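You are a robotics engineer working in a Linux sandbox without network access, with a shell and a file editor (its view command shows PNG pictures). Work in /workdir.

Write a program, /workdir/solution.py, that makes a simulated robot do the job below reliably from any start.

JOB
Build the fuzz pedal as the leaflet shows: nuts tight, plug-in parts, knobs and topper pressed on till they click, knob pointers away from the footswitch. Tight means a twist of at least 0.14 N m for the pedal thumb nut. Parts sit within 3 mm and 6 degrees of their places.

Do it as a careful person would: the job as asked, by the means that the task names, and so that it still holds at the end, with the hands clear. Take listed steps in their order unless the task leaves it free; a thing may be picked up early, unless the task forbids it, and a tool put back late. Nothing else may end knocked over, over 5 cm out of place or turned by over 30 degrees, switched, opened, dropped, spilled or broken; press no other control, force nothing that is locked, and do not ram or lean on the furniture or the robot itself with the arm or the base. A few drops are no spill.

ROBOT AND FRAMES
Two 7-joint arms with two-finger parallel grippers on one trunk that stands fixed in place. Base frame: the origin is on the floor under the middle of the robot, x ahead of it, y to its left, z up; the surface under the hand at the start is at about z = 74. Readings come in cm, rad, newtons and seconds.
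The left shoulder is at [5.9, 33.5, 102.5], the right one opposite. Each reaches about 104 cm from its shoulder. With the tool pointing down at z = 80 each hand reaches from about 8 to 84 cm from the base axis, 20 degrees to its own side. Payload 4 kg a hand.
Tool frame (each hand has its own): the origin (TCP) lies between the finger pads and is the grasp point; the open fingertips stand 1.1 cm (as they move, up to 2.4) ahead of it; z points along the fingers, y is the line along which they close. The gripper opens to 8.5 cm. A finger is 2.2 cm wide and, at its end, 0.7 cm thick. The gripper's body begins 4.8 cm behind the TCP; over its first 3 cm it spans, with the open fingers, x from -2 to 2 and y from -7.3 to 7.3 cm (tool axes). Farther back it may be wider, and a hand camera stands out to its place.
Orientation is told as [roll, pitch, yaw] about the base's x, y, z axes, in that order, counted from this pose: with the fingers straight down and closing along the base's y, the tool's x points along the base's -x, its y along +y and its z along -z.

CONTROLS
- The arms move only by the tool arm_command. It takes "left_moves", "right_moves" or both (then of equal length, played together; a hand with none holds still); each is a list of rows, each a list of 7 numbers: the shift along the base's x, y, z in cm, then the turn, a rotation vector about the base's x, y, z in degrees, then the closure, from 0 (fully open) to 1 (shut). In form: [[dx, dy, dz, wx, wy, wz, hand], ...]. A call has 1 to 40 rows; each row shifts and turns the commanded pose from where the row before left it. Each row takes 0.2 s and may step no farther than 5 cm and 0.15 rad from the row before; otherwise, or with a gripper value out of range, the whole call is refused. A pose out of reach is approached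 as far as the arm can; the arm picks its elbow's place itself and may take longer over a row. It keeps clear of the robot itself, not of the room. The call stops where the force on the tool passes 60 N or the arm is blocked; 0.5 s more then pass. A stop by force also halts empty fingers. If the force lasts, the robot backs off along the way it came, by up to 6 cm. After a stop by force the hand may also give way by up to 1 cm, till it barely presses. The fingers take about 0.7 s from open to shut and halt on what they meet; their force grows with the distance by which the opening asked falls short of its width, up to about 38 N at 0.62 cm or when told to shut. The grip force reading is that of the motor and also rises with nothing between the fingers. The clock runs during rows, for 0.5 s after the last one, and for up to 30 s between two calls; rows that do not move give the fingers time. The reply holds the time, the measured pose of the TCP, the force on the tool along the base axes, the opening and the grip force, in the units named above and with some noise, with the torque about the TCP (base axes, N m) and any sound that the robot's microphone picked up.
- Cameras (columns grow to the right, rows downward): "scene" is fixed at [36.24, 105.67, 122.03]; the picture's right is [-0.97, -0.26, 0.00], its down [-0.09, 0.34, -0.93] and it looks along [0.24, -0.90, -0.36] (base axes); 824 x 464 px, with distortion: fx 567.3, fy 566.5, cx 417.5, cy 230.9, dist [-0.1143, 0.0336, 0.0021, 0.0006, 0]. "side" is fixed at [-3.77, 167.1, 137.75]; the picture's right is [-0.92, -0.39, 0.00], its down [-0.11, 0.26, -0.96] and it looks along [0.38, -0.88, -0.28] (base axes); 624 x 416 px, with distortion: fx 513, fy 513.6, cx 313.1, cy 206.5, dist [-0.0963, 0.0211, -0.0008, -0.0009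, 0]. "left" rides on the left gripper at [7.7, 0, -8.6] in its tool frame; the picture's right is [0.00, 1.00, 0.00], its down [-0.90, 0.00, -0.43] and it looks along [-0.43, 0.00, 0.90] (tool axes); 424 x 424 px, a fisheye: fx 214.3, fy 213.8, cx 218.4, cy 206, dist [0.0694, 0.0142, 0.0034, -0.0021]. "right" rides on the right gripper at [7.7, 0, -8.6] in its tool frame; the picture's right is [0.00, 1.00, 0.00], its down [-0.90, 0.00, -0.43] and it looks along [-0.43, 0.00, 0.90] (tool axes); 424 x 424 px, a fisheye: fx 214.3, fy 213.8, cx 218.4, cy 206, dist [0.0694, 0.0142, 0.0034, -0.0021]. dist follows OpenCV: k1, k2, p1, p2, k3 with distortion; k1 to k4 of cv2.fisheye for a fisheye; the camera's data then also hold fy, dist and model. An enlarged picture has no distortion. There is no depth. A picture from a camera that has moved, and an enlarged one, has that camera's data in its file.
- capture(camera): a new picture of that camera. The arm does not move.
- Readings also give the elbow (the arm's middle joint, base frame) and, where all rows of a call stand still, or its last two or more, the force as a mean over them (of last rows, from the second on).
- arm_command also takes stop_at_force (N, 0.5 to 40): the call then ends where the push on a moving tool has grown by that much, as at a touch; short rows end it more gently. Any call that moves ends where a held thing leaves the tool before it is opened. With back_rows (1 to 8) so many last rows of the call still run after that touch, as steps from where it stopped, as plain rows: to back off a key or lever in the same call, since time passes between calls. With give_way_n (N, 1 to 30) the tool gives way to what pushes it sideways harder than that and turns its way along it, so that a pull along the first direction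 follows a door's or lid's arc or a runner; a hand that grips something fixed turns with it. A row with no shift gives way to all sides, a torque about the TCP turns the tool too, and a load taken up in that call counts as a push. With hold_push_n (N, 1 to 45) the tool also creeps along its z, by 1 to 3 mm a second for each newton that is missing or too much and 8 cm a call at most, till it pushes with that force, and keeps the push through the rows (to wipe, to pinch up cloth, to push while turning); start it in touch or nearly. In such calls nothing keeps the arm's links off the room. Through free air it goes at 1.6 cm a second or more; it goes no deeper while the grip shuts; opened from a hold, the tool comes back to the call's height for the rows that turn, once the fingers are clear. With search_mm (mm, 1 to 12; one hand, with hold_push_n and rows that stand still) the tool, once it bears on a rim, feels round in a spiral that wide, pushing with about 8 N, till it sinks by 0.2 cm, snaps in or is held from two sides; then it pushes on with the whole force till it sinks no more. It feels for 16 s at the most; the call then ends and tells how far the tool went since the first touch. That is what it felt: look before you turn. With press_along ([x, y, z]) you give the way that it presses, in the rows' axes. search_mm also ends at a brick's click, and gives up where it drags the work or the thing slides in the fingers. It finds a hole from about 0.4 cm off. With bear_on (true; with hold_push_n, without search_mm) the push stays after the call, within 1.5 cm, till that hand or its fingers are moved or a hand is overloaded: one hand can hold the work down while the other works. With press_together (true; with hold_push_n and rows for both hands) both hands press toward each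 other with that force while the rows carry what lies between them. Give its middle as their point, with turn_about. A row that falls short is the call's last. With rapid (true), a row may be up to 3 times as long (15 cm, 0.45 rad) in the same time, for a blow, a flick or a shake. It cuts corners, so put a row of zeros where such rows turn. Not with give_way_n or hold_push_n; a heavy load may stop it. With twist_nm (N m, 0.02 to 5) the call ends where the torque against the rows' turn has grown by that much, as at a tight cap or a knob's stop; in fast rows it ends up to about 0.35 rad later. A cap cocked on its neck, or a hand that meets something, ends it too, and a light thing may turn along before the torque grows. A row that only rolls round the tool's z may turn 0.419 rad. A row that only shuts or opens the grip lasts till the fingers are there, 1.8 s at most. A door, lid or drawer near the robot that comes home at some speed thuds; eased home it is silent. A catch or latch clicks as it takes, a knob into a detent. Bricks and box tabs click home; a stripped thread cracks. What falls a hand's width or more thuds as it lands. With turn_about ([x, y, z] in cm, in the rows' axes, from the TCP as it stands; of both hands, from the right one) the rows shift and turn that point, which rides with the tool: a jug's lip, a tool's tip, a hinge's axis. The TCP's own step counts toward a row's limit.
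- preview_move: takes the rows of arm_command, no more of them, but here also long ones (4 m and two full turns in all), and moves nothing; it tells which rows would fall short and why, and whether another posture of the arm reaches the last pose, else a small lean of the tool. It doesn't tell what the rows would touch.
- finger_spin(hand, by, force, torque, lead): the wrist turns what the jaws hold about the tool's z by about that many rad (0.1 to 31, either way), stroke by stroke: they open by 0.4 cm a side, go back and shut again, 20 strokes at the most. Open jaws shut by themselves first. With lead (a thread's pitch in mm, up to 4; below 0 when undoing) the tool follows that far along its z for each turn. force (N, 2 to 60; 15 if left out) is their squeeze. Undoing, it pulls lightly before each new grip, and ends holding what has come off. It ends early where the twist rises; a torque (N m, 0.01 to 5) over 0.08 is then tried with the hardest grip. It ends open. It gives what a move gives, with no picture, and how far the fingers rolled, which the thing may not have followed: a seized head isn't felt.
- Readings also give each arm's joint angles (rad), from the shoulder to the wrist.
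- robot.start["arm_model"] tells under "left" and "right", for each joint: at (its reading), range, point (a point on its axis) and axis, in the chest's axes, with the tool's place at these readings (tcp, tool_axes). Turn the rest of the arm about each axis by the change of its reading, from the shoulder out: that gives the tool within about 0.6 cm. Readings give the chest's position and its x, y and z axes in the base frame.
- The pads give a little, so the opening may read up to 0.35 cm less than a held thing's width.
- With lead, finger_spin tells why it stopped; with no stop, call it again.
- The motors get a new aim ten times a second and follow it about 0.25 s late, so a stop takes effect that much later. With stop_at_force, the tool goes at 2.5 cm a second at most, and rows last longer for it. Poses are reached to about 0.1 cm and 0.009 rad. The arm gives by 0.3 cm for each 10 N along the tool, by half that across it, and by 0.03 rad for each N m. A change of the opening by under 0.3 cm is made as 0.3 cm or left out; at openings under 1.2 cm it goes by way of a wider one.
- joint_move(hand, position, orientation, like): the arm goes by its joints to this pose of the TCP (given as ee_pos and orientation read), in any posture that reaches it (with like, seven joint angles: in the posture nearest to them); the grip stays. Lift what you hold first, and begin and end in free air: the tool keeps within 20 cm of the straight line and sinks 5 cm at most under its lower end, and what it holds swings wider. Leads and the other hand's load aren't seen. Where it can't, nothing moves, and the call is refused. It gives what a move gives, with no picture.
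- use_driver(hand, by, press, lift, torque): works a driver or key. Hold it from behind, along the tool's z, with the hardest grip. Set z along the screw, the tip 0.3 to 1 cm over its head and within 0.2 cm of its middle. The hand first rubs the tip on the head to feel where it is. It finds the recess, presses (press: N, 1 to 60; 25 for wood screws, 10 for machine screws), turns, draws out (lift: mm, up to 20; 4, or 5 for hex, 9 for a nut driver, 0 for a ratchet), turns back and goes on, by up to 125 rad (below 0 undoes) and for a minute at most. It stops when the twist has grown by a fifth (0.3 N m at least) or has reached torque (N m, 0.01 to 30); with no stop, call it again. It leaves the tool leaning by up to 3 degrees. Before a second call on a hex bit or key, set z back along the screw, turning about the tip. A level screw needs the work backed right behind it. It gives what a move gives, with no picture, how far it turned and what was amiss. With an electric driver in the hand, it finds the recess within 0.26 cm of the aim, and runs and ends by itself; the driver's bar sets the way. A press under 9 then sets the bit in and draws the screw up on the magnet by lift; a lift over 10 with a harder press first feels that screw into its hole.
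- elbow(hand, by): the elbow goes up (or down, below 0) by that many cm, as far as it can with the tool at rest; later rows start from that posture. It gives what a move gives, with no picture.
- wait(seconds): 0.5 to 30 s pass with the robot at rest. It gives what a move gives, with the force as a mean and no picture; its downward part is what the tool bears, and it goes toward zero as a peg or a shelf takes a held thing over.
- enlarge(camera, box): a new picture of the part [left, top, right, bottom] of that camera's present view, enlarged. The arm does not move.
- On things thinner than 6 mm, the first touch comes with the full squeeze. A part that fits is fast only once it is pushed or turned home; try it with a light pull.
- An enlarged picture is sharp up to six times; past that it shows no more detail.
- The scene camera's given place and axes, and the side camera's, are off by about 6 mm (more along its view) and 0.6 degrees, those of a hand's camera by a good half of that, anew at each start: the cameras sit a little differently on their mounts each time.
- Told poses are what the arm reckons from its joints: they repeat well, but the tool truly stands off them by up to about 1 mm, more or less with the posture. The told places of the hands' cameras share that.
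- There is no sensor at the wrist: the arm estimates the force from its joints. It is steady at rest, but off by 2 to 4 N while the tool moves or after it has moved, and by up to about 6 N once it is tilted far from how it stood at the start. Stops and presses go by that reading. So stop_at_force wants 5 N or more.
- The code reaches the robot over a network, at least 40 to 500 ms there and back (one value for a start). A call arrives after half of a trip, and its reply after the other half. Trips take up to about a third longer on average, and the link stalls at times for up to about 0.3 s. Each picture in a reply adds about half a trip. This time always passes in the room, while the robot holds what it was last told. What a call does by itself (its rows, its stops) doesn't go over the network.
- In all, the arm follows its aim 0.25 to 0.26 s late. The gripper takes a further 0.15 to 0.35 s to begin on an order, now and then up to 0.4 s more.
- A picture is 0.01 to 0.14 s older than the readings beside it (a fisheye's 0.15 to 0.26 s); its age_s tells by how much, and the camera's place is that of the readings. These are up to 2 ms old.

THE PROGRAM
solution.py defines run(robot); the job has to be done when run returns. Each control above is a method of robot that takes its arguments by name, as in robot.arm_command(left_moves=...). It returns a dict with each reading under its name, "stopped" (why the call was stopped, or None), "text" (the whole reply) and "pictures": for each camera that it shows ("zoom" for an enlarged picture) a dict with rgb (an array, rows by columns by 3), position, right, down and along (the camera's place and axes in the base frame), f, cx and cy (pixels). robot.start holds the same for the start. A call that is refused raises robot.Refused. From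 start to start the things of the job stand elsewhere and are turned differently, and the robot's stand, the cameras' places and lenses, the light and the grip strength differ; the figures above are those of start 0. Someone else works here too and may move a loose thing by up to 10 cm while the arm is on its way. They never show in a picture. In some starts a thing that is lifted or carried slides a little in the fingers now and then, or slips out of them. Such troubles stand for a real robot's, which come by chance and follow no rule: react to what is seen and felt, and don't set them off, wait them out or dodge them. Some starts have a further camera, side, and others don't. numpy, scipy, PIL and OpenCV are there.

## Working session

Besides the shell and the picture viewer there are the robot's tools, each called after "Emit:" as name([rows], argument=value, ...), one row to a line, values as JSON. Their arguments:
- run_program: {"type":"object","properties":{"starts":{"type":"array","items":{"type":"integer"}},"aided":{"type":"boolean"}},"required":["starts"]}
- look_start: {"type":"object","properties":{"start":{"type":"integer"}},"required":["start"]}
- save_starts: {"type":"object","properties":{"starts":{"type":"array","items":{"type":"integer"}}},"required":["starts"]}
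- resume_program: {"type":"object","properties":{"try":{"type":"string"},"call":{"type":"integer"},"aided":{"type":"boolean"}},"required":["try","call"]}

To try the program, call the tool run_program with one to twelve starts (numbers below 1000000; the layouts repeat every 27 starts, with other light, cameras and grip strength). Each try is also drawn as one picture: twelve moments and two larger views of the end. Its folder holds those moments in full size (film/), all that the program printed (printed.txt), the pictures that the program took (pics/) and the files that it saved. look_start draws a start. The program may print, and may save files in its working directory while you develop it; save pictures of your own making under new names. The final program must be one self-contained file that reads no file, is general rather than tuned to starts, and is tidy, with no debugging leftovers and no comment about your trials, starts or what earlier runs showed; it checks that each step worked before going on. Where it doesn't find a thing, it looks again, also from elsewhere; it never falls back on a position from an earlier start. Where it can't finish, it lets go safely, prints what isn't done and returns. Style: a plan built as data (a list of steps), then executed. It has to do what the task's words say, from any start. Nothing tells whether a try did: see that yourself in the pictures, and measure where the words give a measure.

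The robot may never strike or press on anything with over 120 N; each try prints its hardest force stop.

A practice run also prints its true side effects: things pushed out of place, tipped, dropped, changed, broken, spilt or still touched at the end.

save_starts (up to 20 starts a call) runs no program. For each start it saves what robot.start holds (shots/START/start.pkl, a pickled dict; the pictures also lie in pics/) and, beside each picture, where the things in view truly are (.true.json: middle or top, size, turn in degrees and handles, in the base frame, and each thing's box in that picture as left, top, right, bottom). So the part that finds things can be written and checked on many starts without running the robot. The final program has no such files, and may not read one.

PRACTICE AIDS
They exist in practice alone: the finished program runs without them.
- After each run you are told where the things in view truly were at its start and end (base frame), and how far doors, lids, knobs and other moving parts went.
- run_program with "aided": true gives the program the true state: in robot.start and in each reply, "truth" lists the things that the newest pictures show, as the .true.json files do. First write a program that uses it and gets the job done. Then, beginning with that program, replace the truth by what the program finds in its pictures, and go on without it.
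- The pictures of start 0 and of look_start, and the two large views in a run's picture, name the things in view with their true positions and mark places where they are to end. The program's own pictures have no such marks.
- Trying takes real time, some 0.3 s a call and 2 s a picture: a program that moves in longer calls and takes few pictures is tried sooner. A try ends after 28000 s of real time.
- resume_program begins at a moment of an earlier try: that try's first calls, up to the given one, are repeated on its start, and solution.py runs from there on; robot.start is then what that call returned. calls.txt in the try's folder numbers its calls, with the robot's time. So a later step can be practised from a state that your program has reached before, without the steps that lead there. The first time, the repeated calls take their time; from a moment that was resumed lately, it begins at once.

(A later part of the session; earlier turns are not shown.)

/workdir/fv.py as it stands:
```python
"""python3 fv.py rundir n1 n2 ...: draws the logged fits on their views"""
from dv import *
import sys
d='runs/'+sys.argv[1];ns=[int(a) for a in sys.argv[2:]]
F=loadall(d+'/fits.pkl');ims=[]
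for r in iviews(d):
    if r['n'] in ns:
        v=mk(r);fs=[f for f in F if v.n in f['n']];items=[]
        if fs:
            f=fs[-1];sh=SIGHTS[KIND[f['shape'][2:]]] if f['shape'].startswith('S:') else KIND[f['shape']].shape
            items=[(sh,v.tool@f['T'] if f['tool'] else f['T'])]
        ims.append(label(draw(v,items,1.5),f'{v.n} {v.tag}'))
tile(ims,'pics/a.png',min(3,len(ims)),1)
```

```bash
cd /workdir && cat runs/021_start1/dev.txt | sed -n '/step 1 lay face/,$p' | grep -v "^left_\|^right_\|^chest\|^head\|^left joints\|^right joints\|^t:\|T pedal base\|T pedal face\|nut \[5[69]\|^_\|^$" | cut -c1-260
```

```text
== step 1 lay face plate
  178 t378 travel<fetch r [ 45.77 -45.45 100.44] F [ 0.  -0.1  1.5] w 1.28 
  179 t383 travel<fetch l [ 72.65 -12.02  87.63] F [-0.4  1.4  0.3] w 1.63 
  180 fit sight_pedal S:base 0.79 n100 d [ 0.03  -0.089 -0.   ] r [0. 0. 0.] at [ 72.631 -12.559  76.269]
PICK face plate [73.968 20.479 72.359] t0 l c0.9 -90/14>-90/14 (0.00,1.05) w0.70 -> [ 72.601 -12.47   76.269] t0
  181 t387 travel<pick_up l [72.57 20.91 83.61] F [ 0.4  0.8 -0.5] w 1.63 
  182 fit confirm face plate 0.96 n229 d [ 0.105 -0.046 -0.206] r [-0.1 -0.4 -0. ] at [74.073 20.432 72.153]
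  183 t390 steady<pick_up l [73.21 20.88 81.7 ] F [-0.6 -0.3  1.5] w 1.63 
  184 t392 descend<pick_up l [74.05 20.85 79.6 ] F [0.1 0.8 0. ] w 1.63 
  185 t393 set_opening<pick_up l [74.03 20.85 79.61] F [-0.7  1.5  0.3] w 0.8 
  186 t394 pick_up<_rpick l [74.   20.95 82.19] F [-0.1  1.3 -2.7] w 0.8 
  187 t400 travel<line_up l [ 72.77 -12.02  85.93] F [-0.5 -0.2 -1.9] w 0.8 
  188 fit look_at_load face plate 0.89 n207 d [-0.001 -0.025 -0.017] r [-1.5 -0.1 -0.8] at [-1.395  2.582  6.842]
  189 t401 line_up<lay l [ 72.5  -11.97  85.96] F [-0.3  1.2 -1.9] w 0.8 
  190 t403 steady<line_up l [ 72.55 -12.    85.91] F [ 0.5  0.7 -1.7] w 0.8 
  191 t405 steady<line_up l [ 72.51 -12.11  85.9 ] F [-0.4  0.7 -2.6] w 0.8 
  192 t407 steady<line_up l [ 72.47 -12.13  85.94] F [-0.9  0.6 -1.7] w 0.8 
  193 t409 descend<work_in l [ 72.42 -12.24  83.83] F [-2.2  0.5  0.9] w 0.8 
  194 t410 set_opening<let_go l [ 72.43 -12.21  83.59] F [-0.3  1.   0.1] w 1.6 
  195 t412 let_go<lay l [ 71.44 -12.21  85.96] F [-0.2  1.   0.8] w 1.6 
STATE 2 call 195 real 132 cpu 3
PICK thumb nut [ 60.655 -12.149  75.7  ] t0 r c0.3 0/0>-88/0 (0.00,0.45) w2.07 -> [ 65.615 -17.536  81.069] t0
  196 t418 travel<pick_up l [ 46.3   45.57 100.4 ] F [-0.9 -0.8  0.1] w 1.6 
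  197 t422 travel<pick_up r [ 60.7  -12.18  81.79] F [-0.1  0.5  1.3] w 3.07 
  198 fit confirm thumb nut 0.82 n128 d [-0.012 -0.024 -0.   ] r [-0. -0.  0.] at [ 60.644 -12.174  75.7  ]
  199 t426 steady<pick_up r [ 60.63 -12.26  80.01] F [-0.9  0.8  2.2] w 3.07 
  200 t427 descend<pick_up r [ 60.61 -12.23  77.78] F [0.2 1.  2.3] w 3.07 
  201 t429 set_opening<pick_up r [ 60.62 -12.22  77.83] F [0.1 1.1 2.5] w 2.08 
  202 t430 pick_up<_rpick r [ 60.59 -12.2   80.26] F [0.7 0.8 0.5] w 2.08 
  203 t435 travel<line_up r [ 65.45 -15.4   86.56] F [0.1 0.6 0.6] w 2.08 
  205 fit sight_pedal S:face plate 0.77 n330 d [ 0.065 -0.098  0.109] r [ 0.  -0.   0.1] at [ 72.696 -12.657  76.379]
  206 fit look_at_load thumb nut 0.85 n98 d [-0.022 -0.001  0.025] r [ 0.   0.2 -0. ] at [ 0.008 -0.001  2.155]
  207 t437 line_up<run r [ 65.6  -17.6   86.69] F [0.1 0.2 1.7] w 2.08 
  208 t439 descend<line_up r [ 65.59 -17.72  85.59] F [-0.7  1.4  3.6] w 2.08 
  209 t441 steady<line_up r [ 65.59 -17.72  84.74] F [-0.2  0.6  2.9] w 2.08 
  210 t443 steady<line_up r [ 65.7  -17.66  84.81] F [-0.3 -0.4  1.3] w 2.08 
seat tool [ 65.686 -17.658  83.327]
  211 t444 descend<run r [ 65.64 -17.65  84.15] F [-0.9 -0.3  2.8] w 2.08 stopped in row 4 (right hand): FORCE
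   T pedal thumb nut [65.6, -17.7, 82.0] -125.0 0
   T pedal thumb nut [53.2, 0.6, 75.7] -53.0 0
  213 t448 wiggle<run r [ 65.62 -17.73  84.14] F [-0.6  0.3  5.6] w 2.08 
   T pedal thumb nut [65.6, -17.7, 82.0] -125.0 1
   T pedal thumb nut [53.2, 0.6, 75.7] -53.0 0
  215 t468 run<<module> r [ 65.88 -18.01  83.96] F [-0.3  0.   0.1] w 1.2 fingers rolled: 1.047 strokes: 1 stopped: the grip shut on nothing
fingers rolled: 1.047
strokes: 1
stopped: the grip shut on nothing
   T pedal thumb nut [66.5, -17.5, 81.6] -148.0 90
   T pedal thumb nut [53.2, 0.6, 75.7] -53.0 0
  217 t490 run<<module> r [ 65.64 -18.16  83.86] F [0.1 0.6 1.6] w 0.0 fingers rolled: 3.491 strokes: 2 stopped: the grip shut on nothing
fingers rolled: 3.491
strokes: 2
stopped: the grip shut on nothing
   T pedal thumb nut [63.0, -22.1, 75.7] -74.0 180
   T pedal thumb nut [53.3, 0.6, 75.7] -53.0 0
  219 t493 run<<module> r [ 65.64 -18.23  83.79] F [-0.5  0.4  0.4] w 0.0 fingers rolled: 0.0 strokes: 0 stopped: the jaws are shut, and hold nothing
fingers rolled: 0.0
strokes: 0
stopped: the jaws are shut, and hold nothing
   T pedal thumb nut [63.0, -22.1, 75.7] -74.0 180
   T pedal thumb nut [53.3, 0.6, 75.7] -53.0 0
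  221 t496 run<<module> r [ 65.64 -18.23  83.79] F [-0.4  0.5  0.3] w 0.0 fingers rolled: 0.0 strokes: 0 stopped: the jaws are shut, and hold nothing
fingers rolled: 0.0
strokes: 0
stopped: the jaws are shut, and hold nothing
   T pedal thumb nut [63.0, -22.1, 75.7] -74.0 180
   T pedal thumb nut [53.3, 0.6, 75.7] -53.0 0
  223 t497 set_opening<run r [ 65.64 -18.23  83.78] F [-0.6  0.5  0.6] w 3.47 
  224 t498 run<<module> r [ 65.64 -18.2   87.85] F [-0.7  1.2 -0.3] w 3.47 
   T pedal thumb nut [63.0, -22.1, 75.7] -74.0 180
   T pedal thumb nut [53.3, 0.6, 75.7] -53.0 0
PICK thumb nut [53.104  0.668 75.7  ] t0 r c0.3 60/0>-79/0 (0.00,0.45) w2.07 -> [65.694 -7.652 81.172] t0
  226 t504 travel<pick_up r [53.06  0.65 81.81] F [ 0.2 -0.4  1.6] w 3.07 
  227 fit confirm thumb nut 0.77 n128 d [ 0.211 -0.096 -0.   ] r [ 0. -0.  0.] at [53.315  0.572 75.7  ]
  228 t507 steady<pick_up r [53.28  0.57 80.  ] F [-0.1  1.1  1.9] w 3.07 
  229 t508 descend<pick_up r [53.3   0.54 77.8 ] F [0.3 0.5 1.3] w 3.07 
  230 t510 set_opening<pick_up r [53.3   0.54 77.84] F [0.3 0.6 1.6] w 1.92 
  231 t511 pick_up<_rpick r [53.34  0.56 80.31] F [-0.8  0.  -1.7] w 1.92 
  232 t517 travel<line_up r [65.19 -5.41 86.68] F [ 0.3 -0.5  1.1] w 1.92 
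  234 fit sight_pedal S:face plate 0.83 n409 d [-0.023  0.072  0.065] r [-0.  -0.   0.1] at [ 72.667 -12.586  76.437]
  235 fit look_at_load thumb nut 0.85 n85 d [-0.034 -0.     0.002] r [ 0.   0.4 -0. ] at [ 0.001 -0.     2.142]
  236 t520 line_up<run r [65.58 -7.5  86.78] F [ 0.  -0.4  0.9] w 1.92 
  237 t521 descend<line_up r [65.6  -7.51 85.6 ] F [-0.3  0.2  2.1] w 1.92 
  238 t523 steady<line_up r [65.62 -7.51 84.82] F [0.2 0.7 2.1] w 1.92 
  239 t525 steady<line_up r [65.61 -7.64 84.83] F [-0.2  0.5  0.8] w 1.92 
  240 t527 steady<line_up r [65.68 -7.56 84.85] F [-0.3  0.7  1.7] w 1.92 
seat tool [65.665 -7.602 83.374]
  241 t529 descend<run r [65.56 -7.49 83.69] F [0.1 0.4 2.6] w 1.92 stopped in row 4 (right hand): FORCE
   T pedal thumb nut [63.0, -22.1, 75.7] -74.0 180
   T pedal thumb nut [65.5, -7.5, 81.6] 168.0 0
  243 t533 wiggle<run r [65.57 -7.5  83.69] F [-2.8  0.2  6.2] w 1.92 
   T pedal thumb nut [63.0, -22.1, 75.7] -74.0 180
   T pedal thumb nut [65.5, -7.5, 81.6] 168.0 0
  245 t565 run<<module> r [65.57 -7.48 83.65] F [-0.8  1.2  1.3] w 2.96 fingers rolled: 6.283 strokes: 3
fingers rolled: 6.283
strokes: 3
   T pedal thumb nut [63.0, -22.1, 75.7] -74.0 180
   T pedal thumb nut [65.5, -7.5, 81.5] 169.0 0
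  247 t623 run<<module> r [65.58 -7.58 83.53] F [ 0.3 -0.1  1.1] w 2.96 fingers rolled: 12.008 strokes: 5
fingers rolled: 12.008
strokes: 5
   T pedal thumb nut [63.0, -22.1, 75.7] -74.0 180
   T pedal thumb nut [65.5, -7.5, 81.3] -159.0 0
  249 t678 run<<module> r [65.53 -7.54 83.35] F [0.1 0.8 1.2] w 2.96 fingers rolled: 10.018 strokes: 6 stopped: the twist at the wrist rose to the torque asked for
fingers rolled: 10.018
strokes: 6
stopped: the twist at the wrist rose to the torque asked for
   T pedal thumb nut [63.0, -22.1, 75.7] -74.0 180
   T pedal thumb nut [65.5, -7.5, 81.2] -11.0 0
  251 t680 set_opening<run r [65.53 -7.54 83.34] F [-0.2  0.7  1.4] w 3.44 
  252 t681 run<<module> r [65.54 -7.57 87.32] F [-1.3  0.4 -0.6] w 3.44 
   T pedal thumb nut [63.0, -22.1, 75.7] -74.0 180
   T pedal thumb nut [65.5, -7.5, 81.2] -11.0 0
```

```bash
cd /workdir && python3 fv.py 021_start1 204 205 206 233 234 252 && ls runs/021_start1/film runs/020_start1/film
```

```text
runs/020_start1/film:
00_317s.png
01_335s.png
02_335s.png
03_353s.png
04_353s.png
05_374s.png
06_374s.png
07_396s.png
08_396s.png
09_418s.png
10_418s.png
11_432s.png

runs/021_start1/film:
00_317s.png
01_335s.png
02_353s.png
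03_393s.png
04_418s.png
05_441s.png
06_468s.png
07_493s.png
08_520s.png
09_623s.png
10_678s.png
11_682s.png
```

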